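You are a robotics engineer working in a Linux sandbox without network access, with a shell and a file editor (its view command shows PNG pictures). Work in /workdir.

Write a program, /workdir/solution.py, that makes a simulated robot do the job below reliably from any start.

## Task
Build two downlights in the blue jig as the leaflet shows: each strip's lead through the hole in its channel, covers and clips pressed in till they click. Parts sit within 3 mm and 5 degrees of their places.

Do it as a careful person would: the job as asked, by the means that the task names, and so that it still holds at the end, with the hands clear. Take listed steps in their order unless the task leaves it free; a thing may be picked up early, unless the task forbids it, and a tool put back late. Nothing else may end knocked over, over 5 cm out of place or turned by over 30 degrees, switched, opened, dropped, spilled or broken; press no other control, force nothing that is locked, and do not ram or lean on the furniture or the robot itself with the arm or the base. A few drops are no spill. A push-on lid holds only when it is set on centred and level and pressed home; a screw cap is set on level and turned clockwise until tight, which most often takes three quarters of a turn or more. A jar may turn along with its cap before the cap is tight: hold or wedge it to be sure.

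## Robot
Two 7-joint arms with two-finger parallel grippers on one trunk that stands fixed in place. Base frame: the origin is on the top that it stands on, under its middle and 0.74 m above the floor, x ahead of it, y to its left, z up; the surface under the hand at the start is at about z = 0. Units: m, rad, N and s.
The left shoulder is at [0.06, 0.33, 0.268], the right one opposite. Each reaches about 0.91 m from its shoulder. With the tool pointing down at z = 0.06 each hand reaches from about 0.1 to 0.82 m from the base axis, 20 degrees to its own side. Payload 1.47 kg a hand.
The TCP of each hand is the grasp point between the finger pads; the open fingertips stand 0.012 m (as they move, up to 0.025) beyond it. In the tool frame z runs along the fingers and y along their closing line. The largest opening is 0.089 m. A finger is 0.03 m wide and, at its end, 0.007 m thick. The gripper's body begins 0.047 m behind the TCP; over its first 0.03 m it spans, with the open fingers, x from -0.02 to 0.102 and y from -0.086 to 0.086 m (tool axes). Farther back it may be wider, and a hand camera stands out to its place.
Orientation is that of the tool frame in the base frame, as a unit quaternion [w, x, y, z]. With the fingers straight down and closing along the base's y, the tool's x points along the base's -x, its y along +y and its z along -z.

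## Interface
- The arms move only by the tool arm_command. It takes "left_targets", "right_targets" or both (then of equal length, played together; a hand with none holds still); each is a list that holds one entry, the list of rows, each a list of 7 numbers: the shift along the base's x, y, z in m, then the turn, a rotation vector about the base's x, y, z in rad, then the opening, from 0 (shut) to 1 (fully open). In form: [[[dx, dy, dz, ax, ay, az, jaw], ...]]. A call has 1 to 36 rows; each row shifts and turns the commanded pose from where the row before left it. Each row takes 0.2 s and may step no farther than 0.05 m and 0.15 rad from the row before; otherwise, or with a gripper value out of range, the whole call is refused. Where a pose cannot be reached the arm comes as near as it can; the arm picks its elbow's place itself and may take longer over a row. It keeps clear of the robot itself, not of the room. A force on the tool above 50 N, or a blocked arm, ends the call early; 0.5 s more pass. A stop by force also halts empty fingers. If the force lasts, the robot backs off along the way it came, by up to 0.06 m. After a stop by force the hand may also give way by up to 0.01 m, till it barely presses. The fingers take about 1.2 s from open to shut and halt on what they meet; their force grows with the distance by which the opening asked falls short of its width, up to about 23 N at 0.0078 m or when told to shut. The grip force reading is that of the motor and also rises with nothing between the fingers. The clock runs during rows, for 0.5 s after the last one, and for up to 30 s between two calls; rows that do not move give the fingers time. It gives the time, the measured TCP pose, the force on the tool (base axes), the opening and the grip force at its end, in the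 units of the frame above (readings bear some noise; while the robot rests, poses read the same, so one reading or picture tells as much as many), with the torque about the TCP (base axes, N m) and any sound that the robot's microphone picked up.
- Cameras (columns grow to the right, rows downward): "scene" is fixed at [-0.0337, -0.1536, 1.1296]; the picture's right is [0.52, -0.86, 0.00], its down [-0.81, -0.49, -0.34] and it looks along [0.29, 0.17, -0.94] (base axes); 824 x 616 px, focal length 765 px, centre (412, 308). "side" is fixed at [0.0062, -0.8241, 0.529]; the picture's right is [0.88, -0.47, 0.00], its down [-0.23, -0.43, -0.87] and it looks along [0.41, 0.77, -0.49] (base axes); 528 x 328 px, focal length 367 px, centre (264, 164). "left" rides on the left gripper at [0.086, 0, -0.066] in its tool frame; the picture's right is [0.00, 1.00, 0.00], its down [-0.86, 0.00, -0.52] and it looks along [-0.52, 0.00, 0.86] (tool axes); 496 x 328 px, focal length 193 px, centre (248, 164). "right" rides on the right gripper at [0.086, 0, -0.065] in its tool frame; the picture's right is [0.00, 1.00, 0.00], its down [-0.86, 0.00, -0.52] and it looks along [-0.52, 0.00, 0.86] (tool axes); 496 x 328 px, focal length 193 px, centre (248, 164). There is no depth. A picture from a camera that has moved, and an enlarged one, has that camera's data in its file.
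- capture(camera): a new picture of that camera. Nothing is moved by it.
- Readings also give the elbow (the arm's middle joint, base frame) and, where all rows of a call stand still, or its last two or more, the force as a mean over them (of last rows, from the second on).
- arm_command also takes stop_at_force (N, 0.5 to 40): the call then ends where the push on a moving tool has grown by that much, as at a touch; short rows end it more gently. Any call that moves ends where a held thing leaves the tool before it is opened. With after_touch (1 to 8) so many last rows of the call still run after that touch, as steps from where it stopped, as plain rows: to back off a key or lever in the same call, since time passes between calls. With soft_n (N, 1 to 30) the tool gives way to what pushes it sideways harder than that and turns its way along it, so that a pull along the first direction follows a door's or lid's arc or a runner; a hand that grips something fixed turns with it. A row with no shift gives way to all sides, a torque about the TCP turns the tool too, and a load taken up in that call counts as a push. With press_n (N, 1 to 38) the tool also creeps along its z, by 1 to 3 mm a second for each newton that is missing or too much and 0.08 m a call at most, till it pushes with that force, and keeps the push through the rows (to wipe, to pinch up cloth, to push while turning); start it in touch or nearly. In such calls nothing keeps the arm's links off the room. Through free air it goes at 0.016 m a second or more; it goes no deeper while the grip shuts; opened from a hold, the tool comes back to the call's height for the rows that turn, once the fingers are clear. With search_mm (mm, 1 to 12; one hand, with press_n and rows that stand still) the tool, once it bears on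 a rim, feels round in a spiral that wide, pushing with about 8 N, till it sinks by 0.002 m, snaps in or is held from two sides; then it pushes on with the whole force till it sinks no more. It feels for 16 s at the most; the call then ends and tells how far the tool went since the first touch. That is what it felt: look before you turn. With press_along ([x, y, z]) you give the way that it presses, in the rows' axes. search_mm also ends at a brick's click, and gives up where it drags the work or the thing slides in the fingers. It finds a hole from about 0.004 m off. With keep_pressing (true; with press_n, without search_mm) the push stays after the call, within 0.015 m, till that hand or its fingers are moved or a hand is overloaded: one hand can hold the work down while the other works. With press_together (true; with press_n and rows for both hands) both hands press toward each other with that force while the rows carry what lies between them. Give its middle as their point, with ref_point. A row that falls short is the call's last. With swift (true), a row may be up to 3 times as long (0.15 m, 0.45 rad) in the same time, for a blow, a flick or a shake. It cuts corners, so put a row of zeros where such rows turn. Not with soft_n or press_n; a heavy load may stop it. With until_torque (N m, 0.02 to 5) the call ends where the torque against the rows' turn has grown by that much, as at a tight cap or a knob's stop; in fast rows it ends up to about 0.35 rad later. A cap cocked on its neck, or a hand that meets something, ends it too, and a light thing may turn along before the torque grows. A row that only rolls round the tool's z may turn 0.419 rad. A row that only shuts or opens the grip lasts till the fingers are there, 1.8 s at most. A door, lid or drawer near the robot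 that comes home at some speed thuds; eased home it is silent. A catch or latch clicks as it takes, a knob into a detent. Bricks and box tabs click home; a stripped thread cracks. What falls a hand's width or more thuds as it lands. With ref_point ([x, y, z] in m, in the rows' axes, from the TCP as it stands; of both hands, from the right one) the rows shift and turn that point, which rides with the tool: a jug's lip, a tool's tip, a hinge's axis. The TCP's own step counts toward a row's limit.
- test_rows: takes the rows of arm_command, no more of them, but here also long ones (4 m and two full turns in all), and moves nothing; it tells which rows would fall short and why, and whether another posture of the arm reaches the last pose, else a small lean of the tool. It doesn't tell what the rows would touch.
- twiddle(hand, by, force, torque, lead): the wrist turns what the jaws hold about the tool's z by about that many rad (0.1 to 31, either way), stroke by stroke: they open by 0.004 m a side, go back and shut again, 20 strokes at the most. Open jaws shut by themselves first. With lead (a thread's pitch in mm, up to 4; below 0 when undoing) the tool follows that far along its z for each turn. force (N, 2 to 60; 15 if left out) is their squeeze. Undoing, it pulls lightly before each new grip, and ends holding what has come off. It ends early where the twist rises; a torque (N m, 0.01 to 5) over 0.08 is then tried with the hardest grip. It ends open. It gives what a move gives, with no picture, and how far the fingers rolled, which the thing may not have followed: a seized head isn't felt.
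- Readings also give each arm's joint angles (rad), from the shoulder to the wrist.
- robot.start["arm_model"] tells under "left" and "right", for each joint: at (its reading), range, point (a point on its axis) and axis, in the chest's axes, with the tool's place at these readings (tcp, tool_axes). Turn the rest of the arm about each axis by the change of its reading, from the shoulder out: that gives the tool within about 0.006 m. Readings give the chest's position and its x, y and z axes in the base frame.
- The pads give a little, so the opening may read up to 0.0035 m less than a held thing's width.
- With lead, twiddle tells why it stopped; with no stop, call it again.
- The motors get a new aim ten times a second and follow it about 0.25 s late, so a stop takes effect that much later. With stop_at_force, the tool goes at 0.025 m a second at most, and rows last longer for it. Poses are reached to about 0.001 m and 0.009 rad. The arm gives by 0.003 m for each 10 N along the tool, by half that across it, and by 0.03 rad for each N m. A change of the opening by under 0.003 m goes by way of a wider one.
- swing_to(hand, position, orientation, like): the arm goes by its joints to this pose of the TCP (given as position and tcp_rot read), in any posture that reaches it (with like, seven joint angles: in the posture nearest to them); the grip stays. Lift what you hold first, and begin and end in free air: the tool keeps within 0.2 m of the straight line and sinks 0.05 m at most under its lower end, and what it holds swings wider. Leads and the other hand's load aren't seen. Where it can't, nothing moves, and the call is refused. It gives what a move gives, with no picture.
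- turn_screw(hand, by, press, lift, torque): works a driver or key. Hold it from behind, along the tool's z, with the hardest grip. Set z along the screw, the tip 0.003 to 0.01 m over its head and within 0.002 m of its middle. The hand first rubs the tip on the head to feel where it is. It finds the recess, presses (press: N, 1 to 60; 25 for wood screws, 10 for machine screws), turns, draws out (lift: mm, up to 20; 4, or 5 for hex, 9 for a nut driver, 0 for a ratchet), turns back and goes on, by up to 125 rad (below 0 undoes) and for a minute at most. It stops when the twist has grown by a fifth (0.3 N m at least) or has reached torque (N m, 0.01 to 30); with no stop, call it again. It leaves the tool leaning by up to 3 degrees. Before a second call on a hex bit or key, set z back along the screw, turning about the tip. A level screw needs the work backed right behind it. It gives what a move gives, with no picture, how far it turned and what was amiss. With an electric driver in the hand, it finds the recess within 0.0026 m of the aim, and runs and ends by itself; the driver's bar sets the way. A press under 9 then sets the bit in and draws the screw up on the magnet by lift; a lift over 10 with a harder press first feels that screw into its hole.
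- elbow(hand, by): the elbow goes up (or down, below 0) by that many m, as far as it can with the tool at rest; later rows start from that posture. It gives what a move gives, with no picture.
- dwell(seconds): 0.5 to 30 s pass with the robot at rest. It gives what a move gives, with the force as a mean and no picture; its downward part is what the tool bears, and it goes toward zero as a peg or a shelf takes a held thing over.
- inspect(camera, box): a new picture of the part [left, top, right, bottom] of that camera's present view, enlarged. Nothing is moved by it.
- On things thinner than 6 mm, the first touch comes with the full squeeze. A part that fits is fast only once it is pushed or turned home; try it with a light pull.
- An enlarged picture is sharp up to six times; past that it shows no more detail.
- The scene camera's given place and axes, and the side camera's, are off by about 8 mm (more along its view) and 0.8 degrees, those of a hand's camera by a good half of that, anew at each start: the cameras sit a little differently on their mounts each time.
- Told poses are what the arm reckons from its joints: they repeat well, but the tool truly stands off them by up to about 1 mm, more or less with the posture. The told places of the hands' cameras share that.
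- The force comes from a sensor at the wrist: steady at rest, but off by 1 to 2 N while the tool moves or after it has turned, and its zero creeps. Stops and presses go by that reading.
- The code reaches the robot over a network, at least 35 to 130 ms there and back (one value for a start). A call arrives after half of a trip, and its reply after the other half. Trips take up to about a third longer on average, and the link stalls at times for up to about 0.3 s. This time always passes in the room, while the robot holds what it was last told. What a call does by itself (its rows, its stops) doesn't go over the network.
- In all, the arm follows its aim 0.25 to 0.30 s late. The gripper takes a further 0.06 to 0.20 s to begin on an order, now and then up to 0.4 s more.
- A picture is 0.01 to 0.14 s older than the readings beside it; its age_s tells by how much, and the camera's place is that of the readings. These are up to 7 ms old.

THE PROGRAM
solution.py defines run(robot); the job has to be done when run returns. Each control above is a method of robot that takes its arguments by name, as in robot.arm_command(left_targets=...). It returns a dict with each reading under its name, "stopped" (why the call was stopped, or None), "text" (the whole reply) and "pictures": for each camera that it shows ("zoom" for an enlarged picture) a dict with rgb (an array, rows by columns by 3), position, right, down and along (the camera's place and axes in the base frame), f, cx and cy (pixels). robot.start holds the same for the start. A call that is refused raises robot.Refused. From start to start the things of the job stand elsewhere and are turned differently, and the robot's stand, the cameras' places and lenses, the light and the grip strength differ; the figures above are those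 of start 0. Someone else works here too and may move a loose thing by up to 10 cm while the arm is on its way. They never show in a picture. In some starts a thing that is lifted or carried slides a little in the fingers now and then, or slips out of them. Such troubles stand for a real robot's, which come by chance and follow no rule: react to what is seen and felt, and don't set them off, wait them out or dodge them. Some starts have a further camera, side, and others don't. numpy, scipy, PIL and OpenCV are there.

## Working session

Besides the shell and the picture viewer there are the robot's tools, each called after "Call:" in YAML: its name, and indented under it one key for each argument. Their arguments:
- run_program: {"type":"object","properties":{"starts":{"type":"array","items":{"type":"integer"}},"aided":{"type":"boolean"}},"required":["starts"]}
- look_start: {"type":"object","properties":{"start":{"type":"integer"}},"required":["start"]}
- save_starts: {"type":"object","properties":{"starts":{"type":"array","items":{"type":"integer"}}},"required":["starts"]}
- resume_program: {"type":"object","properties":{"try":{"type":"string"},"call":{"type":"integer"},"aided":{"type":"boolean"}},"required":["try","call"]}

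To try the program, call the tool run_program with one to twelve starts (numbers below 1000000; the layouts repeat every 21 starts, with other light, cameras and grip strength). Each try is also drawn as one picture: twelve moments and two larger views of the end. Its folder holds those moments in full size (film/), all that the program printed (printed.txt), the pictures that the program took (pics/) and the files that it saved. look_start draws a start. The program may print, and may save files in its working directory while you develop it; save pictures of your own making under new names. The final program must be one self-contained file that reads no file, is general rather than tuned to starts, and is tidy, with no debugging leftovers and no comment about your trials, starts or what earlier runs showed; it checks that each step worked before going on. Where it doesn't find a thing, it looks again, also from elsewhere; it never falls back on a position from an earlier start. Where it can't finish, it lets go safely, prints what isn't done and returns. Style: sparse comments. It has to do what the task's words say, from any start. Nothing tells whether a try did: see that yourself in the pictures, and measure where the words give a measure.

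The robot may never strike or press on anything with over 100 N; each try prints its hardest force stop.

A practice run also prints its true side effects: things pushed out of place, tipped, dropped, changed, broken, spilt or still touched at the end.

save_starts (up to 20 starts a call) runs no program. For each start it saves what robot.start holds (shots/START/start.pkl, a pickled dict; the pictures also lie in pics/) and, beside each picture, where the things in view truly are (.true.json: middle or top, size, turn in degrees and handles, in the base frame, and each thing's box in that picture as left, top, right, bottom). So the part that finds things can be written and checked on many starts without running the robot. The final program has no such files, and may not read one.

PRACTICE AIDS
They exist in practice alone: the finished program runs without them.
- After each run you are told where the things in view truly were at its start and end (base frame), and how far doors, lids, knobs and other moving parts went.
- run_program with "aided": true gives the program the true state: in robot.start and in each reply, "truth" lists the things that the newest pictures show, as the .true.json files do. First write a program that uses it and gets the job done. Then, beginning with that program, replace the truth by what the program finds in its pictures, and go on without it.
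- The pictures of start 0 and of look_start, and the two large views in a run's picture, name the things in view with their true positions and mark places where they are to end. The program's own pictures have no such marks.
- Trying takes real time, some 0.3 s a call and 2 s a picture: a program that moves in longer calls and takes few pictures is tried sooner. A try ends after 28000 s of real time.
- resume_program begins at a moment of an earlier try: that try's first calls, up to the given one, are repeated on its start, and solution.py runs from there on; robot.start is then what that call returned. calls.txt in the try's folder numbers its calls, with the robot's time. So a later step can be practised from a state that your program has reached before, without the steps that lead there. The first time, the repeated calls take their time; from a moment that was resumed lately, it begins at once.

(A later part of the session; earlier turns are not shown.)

Call:
run_program:
  starts: [146,147,148,150,151,153,155,156,158,160,161,166]

```text
start 146: the program ran to its end; ended at 1334 s after 829 calls; force stops 0; side effects: none; picture: runs/028_start146/film.png
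truly, at the start (base frame, m): downlight housing middle [0.28, 0.341, 0.024], turned 7.0 degrees; wired led strip middle [0.486, 0.497, 0.005], turned -162.0 degrees; channel reflector middle [0.209, -0.41, 0.011], turned 47.0 degrees; wired led strip middle [0.49, 0.379, 0.034], turned 0.0 degrees; channel reflector middle [0.134, -0.108, 0.011], turned -29.0 degrees; downlight housing middle [0.272, 0.564, 0.024], turned -174.0 degrees; wired led strip middle [0.479, 0.543, 0.005], turned -24.0 degrees; channel reflector middle [0.183, -0.207, 0.011], turned 17.0 degrees; wired led strip middle [0.449, 0.169, 0.008], turned -8.0 degrees; channel reflector middle [0.36, -0.369, 0.011], turned 29.0 degrees; channel cover middle [0.396, -0.116, 0.007], turned -7.0 degrees; spring clip middle [0.4, 0.22, 0.005], turned 13.0 degrees; channel cover middle [0.43, -0.196, 0.007], turned -179.0 degrees; spring clip middle [0.179, 0.113, 0.005], turned 79.0 degrees; channel cover middle [0.459, -0.262, 0.007], turned 4.0 degrees; spring clip middle [0.439, -0.061, 0.005], turned 168.0 degrees
truly, at the end (base frame, m): downlight housing middle [0.33, 0.005, 0.054], turned 0.0 degrees; wired led strip middle [0.33, -0.021, 0.036], turned 0.0 degrees; channel reflector middle [0.33, 0.032, 0.067], turned 0.0 degrees; wired led strip middle [0.33, 0.161, 0.036], turned -1.0 degrees; channel reflector middle [0.33, 0.161, 0.067], turned 0.0 degrees; downlight housing middle [0.33, 0.135, 0.054], turned 180.0 degrees; wired led strip middle [0.33, 0.109, 0.036], turned 180.0 degrees; channel reflector middle [0.331, -0.021, 0.067], turned 0.0 degrees; wired led strip middle [0.33, 0.031, 0.036], turned 0.0 degrees; channel reflector middle [0.33, 0.109, 0.067], turned 180.0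 degrees; channel cover middle [0.33, 0.161, 0.079], turned 0.0 degrees; spring clip middle [0.248, 0.136, 0.057], turned 0.0 degrees; channel cover middle [0.33, 0.109, 0.079], turned 180.0 degrees; spring clip middle [0.412, 0.135, 0.057], turned 180.0 degrees; channel cover middle [0.33, -0.021, 0.079], turned 0.0 degrees; spring clip middle [0.412, 0.006, 0.057], turned -180.0 degrees
Trying again: the reflector slipped out of its grip.
Trying again: the cover slipped out of its grip.
Both downlights are built.

start 147: the program ran to its end; ended at 1600 s after 1050 calls; force stops 0; side effects: none; picture: runs/028_start147/film.png
truly, at the start (base frame, m): downlight housing middle [0.257, 0.404, 0.024], turned -1.0 degrees; wired led strip middle [0.508, 0.367, 0.02], turned 89.0 degrees; channel reflector middle [0.182, -0.139, 0.011], turned -120.0 degrees; wired led strip middle [0.491, 0.582, 0.02], turned 121.0 degrees; channel reflector middle [0.465, -0.321, 0.011], turned -55.0 degrees; downlight housing middle [0.231, 0.598, 0.024], turned -179.0 degrees; wired led strip middle [0.357, 0.133, 0.03], turned -141.0 degrees; channel reflector middle [0.279, -0.193, 0.011], turned -101.0 degrees; wired led strip middle [0.309, 0.233, 0.024], turned 5.0 degrees; channel reflector middle [0.198, -0.383, 0.011], turned -74.0 degrees; channel cover middle [0.39, -0.065, 0.007], turned -1.0 degrees; spring clip middle [0.275, -0.086, 0.005], turned -111.0 degrees; channel cover middle [0.388, -0.163, 0.007], turned -22.0 degrees; spring clip middle [0.378, 0.054, 0.008], turned -168.0 degrees; channel cover middle [0.061, -0.193, 0.007], turned -84.0 degrees; spring clip middle [0.371, 0.013, 0.011], turned -171.0 degrees
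truly, at the end (base frame, m): downlight housing middle [0.28, 0.054, 0.054], turned 0.0 degrees; wired led strip middle [0.279, 0.211, 0.036], turned 0.0 degrees; channel reflector middle [0.281, 0.081, 0.067], turned 180.0 degrees; wired led strip middle [0.28, 0.158, 0.036], turned 180.0 degrees; channel reflector middle [0.281, 0.029, 0.067], turned 0.0 degrees; downlight housing middle [0.279, 0.184, 0.054], turned 180.0 degrees; wired led strip middle [0.281, 0.028, 0.036], turned 0.0 degrees; channel reflector middle [0.279, 0.158, 0.067], turned 0.0 degrees; wired led strip middle [0.28, 0.081, 0.036], turned -180.0 degrees; channel reflector middle [0.28, 0.211, 0.067], turned 0.0 degrees; channel cover middle [0.28, 0.028, 0.079], turned 0.0 degrees; spring clip middle [0.362, 0.055, 0.057], turned 179.0 degrees; channel cover middle [0.279, 0.158, 0.079], turned 0.0 degrees; spring clip middle [0.198, 0.054, 0.057], turned 0.0 degrees; channel cover middle [0.279, 0.21, 0.079], turned -180.0 degrees; spring clip middle [0.361, 0.184, 0.057], turned 180.0 degrees
Trying again: the strip is not seen where it was set down.
Trying again: the strip has turned in the fingers.
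Trying again: the fingers have no room at the clip.
Trying again: the fingers did not shut on the clip.
Both downlights are built.

start 148: the program ran to its end; ended at 1359 s after 1045 calls; force stops 0; side effects: none; picture: runs/028_start148/film.png
truly, at the start (base frame, m): downlight housing middle [0.306, 0.366, 0.024], turned 174.0 degrees; wired led strip middle [0.486, 0.586, 0.02], turned 36.0 degrees; channel reflector middle [0.136, 0.005, 0.011], turned 33.0 degrees; wired led strip middle [0.49, 0.468, 0.034], turned -3.0 degrees; channel reflector middle [0.151, -0.22, 0.011], turned 80.0 degrees; downlight housing middle [0.223, 0.602, 0.024], turned -13.0 degrees; wired led strip middle [0.488, 0.42, 0.034], turned -3.0 degrees; channel reflector middle [0.256, -0.088, 0.011], turned -115.0 degrees; wired led strip middle [0.485, 0.372, 0.034], turned -3.0 degrees; channel reflector middle [0.252, -0.239, 0.011], turned -88.0 degrees; channel cover middle [0.454, -0.026, 0.007], turned -1.0 degrees; spring clip middle [0.518, 0.227, 0.005], turned 157.0 degrees; channel cover middle [0.423, -0.156, 0.007], turned 171.0 degrees; spring clip middle [0.489, 0.306, 0.005], turned -74.0 degrees; channel cover middle [0.414, -0.357, 0.007], turned 161.0 degrees; spring clip middle [0.198, 0.106, 0.005], turned -78.0 degrees
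truly, at the end (base frame, m): downlight housing middle [0.329, 0.235, 0.054], turned -180.0 degrees; wired led strip middle [0.33, 0.131, 0.036], turned 180.0 degrees; channel reflector middle [0.33, 0.262, 0.067], turned 0.0 degrees; wired led strip middle [0.329, 0.262, 0.036], turned 0.0 degrees; channel reflector middle [0.33, 0.131, 0.067], turned -1.0 degrees; downlight housing middle [0.33, 0.105, 0.054], turned 0.0 degrees; wired led strip middle [0.33, 0.21, 0.036], turned 0.0 degrees; channel reflector middle [0.33, 0.209, 0.067], turned -180.0 degrees; wired led strip middle [0.33, 0.079, 0.036], turned 180.0 degrees; channel reflector middle [0.33, 0.079, 0.067], turned 180.0 degrees; channel cover middle [0.329, 0.261, 0.079], turned 0.0 degrees; spring clip middle [0.247, 0.235, 0.057], turned 180.0 degrees; channel cover middle [0.33, 0.131, 0.079], turned 180.0 degrees; spring clip middle [0.411, 0.235, 0.057], turned -179.0 degrees; channel cover middle [0.329, 0.209, 0.079], turned -180.0 degrees; spring clip middle [0.248, 0.106, 0.057], turned 0.0 degrees
Trying again: the clip is not seen where it was set down.
Trying again: the strip slipped out of its grip.
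Trying again: the strip slipped out of its grip.
Trying again: the strip slipped out of its grip.
Trying again: the strip is not where it was seen.
Trying again: the reflector slipped out of its grip.
Trying again: the reflector slipped out of its grip.
Both downlights are built.

start 150: the program ran to its end; ended at 1200 s after 761 calls; force stops 0; side effects: none; picture: runs/028_start150/film.png
truly, at the start (base frame, m): downlight housing middle [0.276, 0.402, 0.024], turned -3.0 degrees; wired led strip middle [0.484, 0.594, 0.02], turned -71.0 degrees; channel reflector middle [0.272, -0.024, 0.011], turned -1.0 degrees; wired led strip middle [0.496, 0.488, 0.034], turned -4.0 degrees; channel reflector middle [0.254, -0.081, 0.011], turned 6.0 degrees; downlight housing middle [0.283, 0.604, 0.024], turned -104.0 degrees; wired led strip middle [0.492, 0.44, 0.034], turned -4.0 degrees; channel reflector middle [0.261, -0.195, 0.011], turned 2.0 degrees; wired led strip middle [0.314, 0.276, 0.03], turned 177.0 degrees; channel reflector middle [0.418, -0.376, 0.011], turned -157.0 degrees; channel cover middle [0.427, -0.011, 0.007], turned 9.0 degrees; spring clip middle [0.098, 0.187, 0.005], turned -18.0 degrees; channel cover middle [0.431, -0.075, 0.007], turned 0.0 degrees; spring clip middle [0.437, 0.188, 0.005], turned 107.0 degrees; channel cover middle [0.432, -0.133, 0.007], turned -4.0 degrees; spring clip middle [0.376, 0.313, 0.008], turned -90.0 degrees
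truly, at the end (base frame, m): downlight housing middle [0.331, 0.104, 0.054], turned 0.0 degrees; wired led strip middle [0.331, 0.078, 0.036], turned -179.0 degrees; channel reflector middle [0.33, 0.13, 0.067], turned 0.0 degrees; wired led strip middle [0.331, 0.13, 0.036], turned 1.0 degrees; channel reflector middle [0.331, 0.078, 0.067], turned 0.0 degrees; downlight housing middle [0.33, 0.235, 0.054], turned 180.0 degrees; wired led strip middle [0.33, 0.209, 0.036], turned 0.0 degrees; channel reflector middle [0.331, 0.261, 0.067], turned 0.0 degrees; wired led strip middle [0.331, 0.261, 0.036], turned 180.0 degrees; channel reflector middle [0.331, 0.209, 0.067], turned 180.0 degrees; channel cover middle [0.331, 0.261, 0.079], turned 0.0 degrees; spring clip middle [0.248, 0.235, 0.057], turned 180.0 degrees; channel cover middle [0.331, 0.078, 0.079], turned 0.0 degrees; spring clip middle [0.249, 0.104, 0.057], turned 0.0 degrees; channel cover middle [0.33, 0.209, 0.079], turned 0.0 degrees; spring clip middle [0.412, 0.235, 0.057], turned 179.0 degrees
Trying again: the fingers did not shut on the clip.
Trying again: the fingers have no room at the clip.
Both downlights are built.

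start 151: the program ran to its end; ended at 1130 s after 754 calls; force stops 0; side effects: none; picture: runs/028_start151/film.png
truly, at the start (base frame, m): downlight housing middle [0.305, 0.395, 0.024], turned 1.0 degrees; wired led strip middle [0.437, 0.609, 0.02], turned -61.0 degrees; channel reflector middle [0.134, 0.166, 0.011], turned 78.0 degrees; wired led strip middle [0.4, 0.31, 0.02], turned -168.0 degrees; channel reflector middle [0.197, -0.097, 0.011], turned 1.0 degrees; downlight housing middle [0.208, 0.559, 0.024], turned -81.0 degrees; wired led strip middle [0.49, 0.431, 0.034], turned 0.0 degrees; channel reflector middle [0.181, -0.253, 0.011], turned 81.0 degrees; wired led strip middle [0.305, 0.19, 0.03], turned 39.0 degrees; channel reflector middle [0.297, -0.25, 0.011], turned -58.0 degrees; channel cover middle [0.417, -0.001, 0.007], turned 30.0 degrees; spring clip middle [0.625, 0.47, 0.005], turned 138.0 degrees; channel cover middle [0.42, -0.093, 0.007], turned 1.0 degrees; spring clip middle [0.491, 0.065, 0.005], turned 173.0 degrees; channel cover middle [0.456, -0.161, 0.007], turned -1.0 degrees; spring clip middle [0.514, 0.163, 0.005], turned -76.0 degrees
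truly, at the end (base frame, m): downlight housing middle [0.33, 0.235, 0.054], turned 0.0 degrees; wired led strip middle [0.33, 0.131, 0.036], turned -180.0 degrees; channel reflector middle [0.33, 0.131, 0.067], turned 1.0 degrees; wired led strip middle [0.331, 0.079, 0.036], turned -180.0 degrees; channel reflector middle [0.33, 0.209, 0.067], turned 0.0 degrees; downlight housing middle [0.33, 0.105, 0.054], turned -179.0 degrees; wired led strip middle [0.33, 0.261, 0.036], turned 0.0 degrees; channel reflector middle [0.33, 0.079, 0.067], turned 1.0 degrees; wired led strip middle [0.33, 0.208, 0.036], turned -180.0 degrees; channel reflector middle [0.33, 0.261, 0.067], turned 0.0 degrees; channel cover middle [0.329, 0.261, 0.079], turned 0.0 degrees; spring clip middle [0.412, 0.235, 0.057], turned -180.0 degrees; channel cover middle [0.33, 0.131, 0.079], turned 1.0 degrees; spring clip middle [0.248, 0.104, 0.057], turned 0.0 degrees; channel cover middle [0.33, 0.209, 0.079], turned 0.0 degrees; spring clip middle [0.248, 0.235, 0.057], turned 0.0 degrees
Trying again: the reflector is not where it was seen.
Both downlights are built.

start 153: the program ran to its end; ended at 1102 s after 742 calls; force stops 0; side effects: none; picture: runs/028_start153/film.png
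truly, at the start (base frame, m): downlight housing middle [0.25, 0.267, 0.024], turned -26.0 degrees; wired led strip middle [0.549, 0.407, 0.02], turned 102.0 degrees; channel reflector middle [0.197, -0.106, 0.011], turned -2.0 degrees; wired led strip middle [0.454, 0.468, 0.02], turned -2.0 degrees; channel reflector middle [0.187, -0.221, 0.011], turned 2.0 degrees; downlight housing middle [0.276, 0.521, 0.024], turned -168.0 degrees; wired led strip middle [0.463, 0.335, 0.034], turned -3.0 degrees; channel reflector middle [0.222, -0.429, 0.011], turned -176.0 degrees; wired led strip middle [0.245, 0.06, 0.03], turned 55.0 degrees; channel reflector middle [0.247, -0.33, 0.011], turned -13.0 degrees; channel cover middle [0.391, -0.104, 0.007], turned 13.0 degrees; spring clip middle [0.408, -0.04, 0.005], turned 4.0 degrees; channel cover middle [0.354, -0.222, 0.007], turned -84.0 degrees; spring clip middle [0.469, 0.124, 0.01], turned 176.0 degrees; channel cover middle [0.508, -0.278, 0.007], turned -179.0 degrees; spring clip middle [0.369, -0.004, 0.013], turned 180.0 degrees
truly, at the end (base frame, m): downlight housing middle [0.28, 0.005, 0.054], turned 0.0 degrees; wired led strip middle [0.281, 0.031, 0.036], turned 0.0 degrees; channel reflector middle [0.28, 0.16, 0.067], turned 0.0 degrees; wired led strip middle [0.281, 0.108, 0.036], turned 0.0 degrees; channel reflector middle [0.28, 0.031, 0.067], turned 0.0 degrees; downlight housing middle [0.28, 0.135, 0.054], turned -180.0 degrees; wired led strip middle [0.28, 0.16, 0.036], turned 0.0 degrees; channel reflector middle [0.281, 0.109, 0.067], turned -180.0 degrees; wired led strip middle [0.28, -0.021, 0.036], turned 0.0 degrees; channel reflector middle [0.28, -0.021, 0.067], turned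 0.0 degrees; channel cover middle [0.28, -0.021, 0.079], turned 0.0 degrees; spring clip middle [0.362, 0.005, 0.057], turned 179.0 degrees; channel cover middle [0.28, 0.161, 0.079], turned 0.0 degrees; spring clip middle [0.198, 0.005, 0.057], turned 0.0 degrees; channel cover middle [0.28, 0.109, 0.079], turned -180.0 degrees; spring clip middle [0.362, 0.135, 0.057], turned -180.0 degrees
Trying again: the clip is not seen where it was set down.
Both downlights are built.

start 155: the program ran to its end; ended at 1351 s after 893 calls; force stops 0; side effects: none; picture: runs/028_start155/film.png
truly, at the start (base frame, m): downlight housing middle [0.275, 0.243, 0.024], turned 0.0 degrees; wired led strip middle [0.458, 0.45, 0.02], turned -158.0 degrees; channel reflector middle [0.283, -0.173, 0.011], turned 8.0 degrees; wired led strip middle [0.478, 0.322, 0.028], turned -59.0 degrees; channel reflector middle [0.212, -0.236, 0.011], turned 8.0 degrees; downlight housing middle [0.2, 0.42, 0.024], turned -82.0 degrees; wired led strip middle [0.466, 0.18, 0.02], turned 19.0 degrees; channel reflector middle [0.216, -0.316, 0.011], turned 7.0 degrees; wired led strip middle [0.285, 0.154, 0.02], turned -180.0 degrees; channel reflector middle [0.211, -0.417, 0.011], turned 67.0 degrees; channel cover middle [0.441, -0.153, 0.007], turned 7.0 degrees; spring clip middle [0.129, 0.048, 0.005], turned 154.0 degrees; channel cover middle [0.453, -0.24, 0.007], turned -13.0 degrees; spring clip middle [0.466, -0.086, 0.005], turned 24.0 degrees; channel cover middle [0.554, -0.332, 0.007], turned 0.0 degrees; spring clip middle [0.149, -0.07, 0.005], turned -145.0 degrees
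truly, at the end (base frame, m): downlight housing middle [0.33, -0.044, 0.054], turned 0.0 degrees; wired led strip middle [0.33, -0.019, 0.036], turned 180.0 degrees; channel reflector middle [0.331, -0.07, 0.067], turned 0.0 degrees; wired led strip middle [0.331, 0.06, 0.036], turned 0.0 degrees; channel reflector middle [0.33, -0.018, 0.067], turned 0.0 degrees; downlight housing middle [0.331, 0.086, 0.054], turned -180.0 degrees; wired led strip middle [0.33, -0.07, 0.036], turned 0.0 degrees; channel reflector middle [0.331, 0.06, 0.067], turned 0.0 degrees; wired led strip middle [0.33, 0.111, 0.036], turned -180.0 degrees; channel reflector middle [0.33, 0.112, 0.067], turned 0.0 degrees; channel cover middle [0.331, 0.112, 0.079], turned 0.0 degrees; spring clip middle [0.413, 0.086, 0.057], turned -180.0 degrees; channel cover middle [0.33, -0.018, 0.079], turned 0.0 degrees; spring clip middle [0.249, 0.085, 0.057], turned -1.0 degrees; channel cover middle [0.331, 0.06, 0.079], turned 0.0 degrees; spring clip middle [0.412, -0.044, 0.057], turned 178.0 degrees
Trying again: the cover slipped out of its grip.
Trying again: the clip slipped out of its grip.
Both downlights are built.

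start 156: the program ran to its end; ended at 1009 s after 706 calls; force stops 0; side effects: none; picture: runs/028_start156/film.png
truly, at the start (base frame, m): downlight housing middle [0.266, 0.347, 0.024], turned -4.0 degrees; wired led strip middle [0.502, 0.541, 0.02], turned 109.0 degrees; channel reflector middle [0.096, 0.12, 0.011], turned -149.0 degrees; wired led strip middle [0.443, 0.552, 0.02], turned 87.0 degrees; channel reflector middle [0.185, -0.059, 0.011], turned -1.0 degrees; downlight housing middle [0.23, 0.523, 0.024], turned 172.0 degrees; wired led strip middle [0.442, 0.331, 0.013], turned 82.0 degrees; channel reflector middle [0.159, -0.188, 0.011], turned -96.0 degrees; wired led strip middle [0.283, 0.138, 0.03], turned 115.0 degrees; channel reflector middle [0.263, -0.18, 0.011], turned 171.0 degrees; channel cover middle [0.404, -0.066, 0.007], turned 7.0 degrees; spring clip middle [0.142, 0.392, 0.005], turned -85.0 degrees; channel cover middle [0.378, -0.393, 0.007], turned -13.0 degrees; spring clip middle [0.201, 0.111, 0.015], turned -172.0 degrees; channel cover middle [0.21, -0.373, 0.007], turned -25.0 degrees; spring clip middle [0.342, -0.013, 0.014], turned 90.0 degrees
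truly, at the end (base frame, m): downlight housing middle [0.28, 0.055, 0.054], turned 0.0 degrees; wired led strip middle [0.28, 0.211, 0.036], turned 0.0 degrees; channel reflector middle [0.28, 0.081, 0.067], turned 180.0 degrees; wired led strip middle [0.28, 0.03, 0.036], turned 0.0 degrees; channel reflector middle [0.28, 0.029, 0.067], turned 0.0 degrees; downlight housing middle [0.28, 0.184, 0.054], turned -180.0 degrees; wired led strip middle [0.28, 0.08, 0.036], turned -180.0 degrees; channel reflector middle [0.28, 0.21, 0.067], turned -180.0 degrees; wired led strip middle [0.279, 0.159, 0.036], turned 180.0 degrees; channel reflector middle [0.28, 0.159, 0.067], turned -180.0 degrees; channel cover middle [0.28, 0.029, 0.079], turned 0.0 degrees; spring clip middle [0.198, 0.055, 0.057], turned 1.0 degrees; channel cover middle [0.28, 0.158, 0.079], turned 0.0 degrees; spring clip middle [0.362, 0.184, 0.057], turned 179.0 degrees; channel cover middle [0.28, 0.21, 0.079], turned 0.0 degrees; spring clip middle [0.198, 0.184, 0.057], turned -179.0 degrees
Both downlights are built.

start 158: the program ran to its end; ended at 1276 s after 898 calls; force stops 0; side effects: none; picture: runs/028_start158/film.png
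truly, at the start (base frame, m): downlight housing middle [0.234, 0.264, 0.024], turned 11.0 degrees; wired led strip middle [0.42, 0.469, 0.02], turned -91.0 degrees; channel reflector middle [0.139, -0.161, 0.011], turned 36.0 degrees; wired led strip middle [0.519, 0.497, 0.02], turned 47.0 degrees; channel reflector middle [0.441, -0.429, 0.011], turned -167.0 degrees; downlight housing middle [0.232, 0.492, 0.024], turned -164.0 degrees; wired led strip middle [0.309, 0.098, 0.03], turned -133.0 degrees; channel reflector middle [0.257, -0.244, 0.011], turned 1.0 degrees; wired led strip middle [0.394, 0.221, 0.008], turned 50.0 degrees; channel reflector middle [0.286, -0.322, 0.011], turned 25.0 degrees; channel cover middle [0.448, -0.121, 0.007], turned 4.0 degrees; spring clip middle [0.301, -0.108, 0.005], turned 9.0 degrees; channel cover middle [0.411, -0.183, 0.007], turned 3.0 degrees; spring clip middle [0.234, 0.015, 0.008], turned -14.0 degrees; channel cover middle [0.439, -0.264, 0.007], turned 0.0 degrees; spring clip middle [0.479, 0.207, 0.005], turned -107.0 degrees
truly, at the end (base frame, m): downlight housing middle [0.331, 0.005, 0.054], turned 0.0 degrees; wired led strip middle [0.331, 0.031, 0.036], turned -180.0 degrees; channel reflector middle [0.331, 0.031, 0.067], turned 0.0 degrees; wired led strip middle [0.33, 0.161, 0.036], turned 0.0 degrees; channel reflector middle [0.331, 0.109, 0.067], turned 180.0 degrees; downlight housing middle [0.33, 0.135, 0.054], turned -180.0 degrees; wired led strip middle [0.331, -0.021, 0.036], turned -180.0 degrees; channel reflector middle [0.331, 0.162, 0.067], turned 0.0 degrees; wired led strip middle [0.33, 0.11, 0.036], turned -180.0 degrees; channel reflector middle [0.331, -0.02,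 0.067], turned 0.0 degrees; channel cover middle [0.331, 0.031, 0.079], turned 0.0 degrees; spring clip middle [0.248, 0.135, 0.057], turned 0.0 degrees; channel cover middle [0.33, 0.109, 0.079], turned 0.0 degrees; spring clip middle [0.412, 0.135, 0.057], turned -179.0 degrees; channel cover middle [0.33, 0.161, 0.079], turned 0.0 degrees; spring clip middle [0.249, 0.005, 0.057], turned 0.0 degrees
Trying again: the strip slipped out of its grip.
Trying again: the cover slipped out of its grip.
Trying again: the cover slipped out of its grip.
Trying again: the clip slipped out of its grip.
Both downlights are built.

start 160: the program ran to its end; ended at 1081 s after 710 calls; force stops 0; side effects: none; picture: runs/028_start160/film.png
truly, at the start (base frame, m): downlight housing middle [0.249, 0.348, 0.024], turned -2.0 degrees; wired led strip middle [0.423, 0.617, 0.02], turned 85.0 degrees; channel reflector middle [0.215, -0.025, 0.011], turned -1.0 degrees; wired led strip middle [0.528, 0.586, 0.02], turned 23.0 degrees; channel reflector middle [0.1, -0.171, 0.011], turned 112.0 degrees; downlight housing middle [0.181, 0.536, 0.024], turned -58.0 degrees; wired led strip middle [0.49, 0.431, 0.034], turned 0.0 degrees; channel reflector middle [0.215, -0.343, 0.011], turned 114.0 degrees; wired led strip middle [0.383, 0.492, 0.02], turned 101.0 degrees; channel reflector middle [0.31, -0.13, 0.011], turned 100.0 degrees; channel cover middle [0.432, -0.001, 0.007], turned 16.0 degrees; spring clip middle [0.168, 0.191, 0.005], turned 171.0 degrees; channel cover middle [0.453, -0.085, 0.007], turned 14.0 degrees; spring clip middle [0.185, 0.049, 0.005], turned 69.0 degrees; channel cover middle [0.426, -0.176, 0.007], turned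 -16.0 degrees; spring clip middle [0.198, 0.108, 0.005], turned 151.0 degrees
truly, at the end (base frame, m): downlight housing middle [0.33, 0.105, 0.054], turned 0.0 degrees; wired led strip middle [0.331, 0.131, 0.036], turned 0.0 degrees; channel reflector middle [0.331, 0.079, 0.067], turned 0.0 degrees; wired led strip middle [0.331, 0.261, 0.036], turned 0.0 degrees; downlight housing middle [0.331, 0.235, 0.054], turned 180.0 degrees; wired led strip middle [0.331, 0.209, 0.036], turned 0.0 degrees; channel reflector middle [0.331, 0.21, 0.067], turned 0.0 degrees; wired led strip middle [0.33, 0.079, 0.036], turned 0.0 degrees; channel reflector middle [0.33, 0.261, 0.067], turned 180.0 degrees; channel cover middle [0.331, 0.261, 0.079], turned 0.0 degrees; spring clip middle [0.413, 0.235, 0.057], turned -179.0 degrees; channel cover middle [0.331, 0.209, 0.079], turned 0.0 degrees; spring clip middle [0.248, 0.105, 0.057], turned 0.0 degrees; channel cover middle [0.33, 0.079, 0.079], turned 0.0 degrees; spring clip middle [0.412, 0.104, 0.057], turned 178.0 degrees; channel cover middle [0.33, 0.131, 0.079], turned 0.0 degrees
Trying again: the reflector is not where it was seen.
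Both downlights are built.

start 161: the program ran to its end; ended at 1139 s after 770 calls; force stops 0; side effects: none; picture: runs/028_start161/film.png
truly, at the start (base frame, m): downlight housing middle [0.321, 0.388, 0.024], turned -1.0 degrees; wired led strip middle [0.361, 0.588, 0.02], turned 87.0 degrees; channel reflector middle [0.139, 0.115, 0.011], turned -86.0 degrees; wired led strip middle [0.28, 0.305, 0.02], turned -178.0 degrees; channel reflector middle [0.162, -0.053, 0.011], turned 22.0 degrees; downlight housing middle [0.207, 0.559, 0.024], turned 109.0 degrees; wired led strip middle [0.529, 0.602, 0.02], turned 43.0 degrees; channel reflector middle [0.24, -0.15, 0.011], turned -11.0 degrees; wired led strip middle [0.3, 0.213, 0.03], turned -85.0 degrees; channel reflector middle [0.222, -0.226, 0.011], turned 3.0 degrees; channel cover middle [0.442, -0.007, 0.007], turned 178.0 degrees; spring clip middle [0.198, 0.161, 0.005], turned 67.0 degrees; channel cover middle [0.274, -0.301, 0.007], turned -165.0 degrees; spring clip middle [0.306, -0.058, 0.005], turned -165.0 degrees; channel cover middle [0.405, -0.148, 0.007], turned -108.0 degrees; spring clip middle [0.418, 0.24, 0.014], turned -180.0 degrees
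truly, at the end (base frame, m): downlight housing middle [0.329, 0.234, 0.054], turned 0.0 degrees; wired led strip middle [0.33, 0.26, 0.036], turned 0.0 degrees; channel reflector middle [0.33, 0.26, 0.067], turned 0.0 degrees; wired led strip middle [0.331, 0.079, 0.036], turned 0.0 degrees; channel reflector middle [0.331, 0.131, 0.067], turned 0.0 degrees; downlight housing middle [0.33, 0.105, 0.054], turned 0.0 degrees; wired led strip middle [0.33, 0.209, 0.036], turned 0.0 degrees; channel reflector middle [0.329, 0.208, 0.067], turned 0.0 degrees; wired led strip middle [0.331, 0.131, 0.036], turned 180.0 degrees; channel reflector middle [0.33, 0.079, 0.067], turned 0.0 degrees; channel cover middle [0.329, 0.208, 0.079], turned -180.0 degrees; spring clip middle [0.247, 0.234, 0.057], turned 180.0 degrees; channel cover middle [0.329, 0.26, 0.079], turned 180.0 degrees; spring clip middle [0.412, 0.105, 0.057], turned 180.0 degrees; channel cover middle [0.331, 0.131, 0.079], turned 180.0 degrees; spring clip middle [0.248, 0.105, 0.057], turned 0.0 degrees
Trying again: the strip is not seen where it was set down.
Trying again: the cover is not where it was seen.
Both downlights are built.

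start 166: the program ran to its end; ended at 1399 s after 957 calls; force stops 0; side effects: none; picture: runs/028_start166/film.png
truly, at the start (base frame, m): downlight housing middle [0.293, 0.077, 0.024], turned 3.0 degrees; wired led strip middle [0.502, 0.24, 0.034], turned -2.0 degrees; channel reflector middle [0.254, -0.319, 0.011], turned -7.0 degrees; wired led strip middle [0.509, 0.277, 0.02], turned 3.0 degrees; channel reflector middle [0.226, -0.387, 0.011], turned 168.0 degrees; downlight housing middle [0.234, 0.28, 0.024], turned -119.0 degrees; wired led strip middle [0.306, -0.055, 0.03], turned -162.0 degrees; channel reflector middle [0.311, -0.508, 0.011], turned -89.0 degrees; wired led strip middle [0.498, 0.096, 0.034], turned -2.0 degrees; channel reflector middle [0.129, -0.561, 0.011], turned 123.0 degrees; channel cover middle [0.44, -0.315, 0.007], turned -1.0 degrees; spring clip middle [0.336, -0.26, 0.015], turned 48.0 degrees; channel cover middle [0.451, -0.416, 0.007], turned 55.0 degrees; spring clip middle [0.192, -0.079, 0.005], turned 16.0 degrees; channel cover middle [0.492, -0.624, 0.007], turned -18.0 degrees; spring clip middle [0.469, 0.012, 0.005], turned 121.0 degrees
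truly, at the end (base frame, m): downlight housing middle [0.331, -0.064, 0.054], turned 0.0 degrees; wired led strip middle [0.331, -0.09, 0.036], turned 0.0 degrees; channel reflector middle [0.33, -0.038, 0.067], turned 0.0 degrees; wired led strip middle [0.33, -0.221, 0.036], turned 0.0 degrees; channel reflector middle [0.33, -0.09, 0.067], turned 180.0 degrees; downlight housing middle [0.33, -0.195, 0.054], turned 180.0 degrees; wired led strip middle [0.331, -0.17, 0.036], turned 180.0 degrees; channel reflector middle [0.33, -0.221, 0.067], turned 0.0 degrees; wired led strip middle [0.331, -0.038, 0.036], turned 0.0 degrees; channel reflector middle [0.33, -0.17, 0.067], turned 180.0 degrees; channel cover middle [0.33, -0.221, 0.079], turned 0.0 degrees; spring clip middle [0.249, -0.065, 0.057], turned 0.0 degrees; channel cover middle [0.331, -0.09, 0.079], turned 0.0 degrees; spring clip middle [0.413, -0.064, 0.057], turned -180.0 degrees; channel cover middle [0.331, -0.038, 0.079], turned 0.0 degrees; spring clip middle [0.412, -0.195, 0.057], turned -180.0 degrees
Trying again: the clip has turned in the fingers.
Trying again: the housing is not where it was seen.
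Trying again: stopped (left hand): the arm was blocked; the commanded pose is now the measured one.
Both downlights are built.
```

```bash
cd /workdir && ls runs | tail -15 && grep -l "hardest press" runs/028_*/log.txt; ls runs/028_*166*/
```

```text
026_start159
027_start142
027_start159
028_start146
028_start147
028_start148
028_start150
028_start151
028_start153
028_start155
028_start156
028_start158
028_start160
028_start161
028_start166
runs/028_start166/log.txt
calls.txt
d
film
film.png
log.txt
pics
printed.txt
solution.py
```

```bash
cd /workdir && cat build.py; cat lg.sh; wc -l src/*
```

```text
"""build.py final | dev [checkpoint.pkl [experiment.py]]"""
import glob,sys,os
s=''.join(open(f).read() for f in sorted(glob.glob('/workdir/src/*.py')))
if sys.argv[1]=='final':
    s=''.join(l for l in s.splitlines(True) if not l.strip().startswith('DEBUG('))
    assert 'DEBUG' not in s
else:
    s+=open('/workdir/dev/prelude.py').read()+f"RESUME = {os.path.abspath(sys.argv[2]) if len(sys.argv)>2 and sys.argv[2] else None!r}\n"
    if len(sys.argv)>3: s+=open(sys.argv[3]).read()
compile(s,'solution.py','exec'); open('/workdir/solution.py','w').write(s); print(len(s.splitlines()),'lines')
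#!/bin/bash
# lg.sh run [from to] : without range, only plans and setbacks
f=/workdir/runs/$1/log.txt
if [ -z "$2" ]; then grep -E 'PLAN|SETBACK|HEARD.*thud|END|missing' $f | sed -E 's/ +/ /g; s/ at \[.*//; s/ open [0-9]+//' | cut -c1-130
else awk -v a=$2 -v b=$3 '{n=substr($1,2)+0} n>=a && n<=b' $f | sed -E "s/ +/ /g; s/'stop_at_force': /F/; s/'rows': //; s/ the force on the tool changed by as much as//; s/ \. arm_c//; s/[{}']//g" | if [ -z "$4" ]; then sed -E 's/ q=.*//'; else cat; fi | sed -E "s, n [0-9]+ , ,; s,F \[ ?-?0\.[0-9]? +-?0\.[0-9]? +-?0\.[0-9]? ?\] ,," | cut -c1-150; fi
   104 src/a_math.py
   372 src/b_shapes.py
   263 src/c_vision.py
   425 src/d_find.py
   227 src/e_arm.py
   196 src/f_cell.py
   356 src/g_plan.py
   279 src/h_hands.py
   236 src/i_job.py
  2458 total
```

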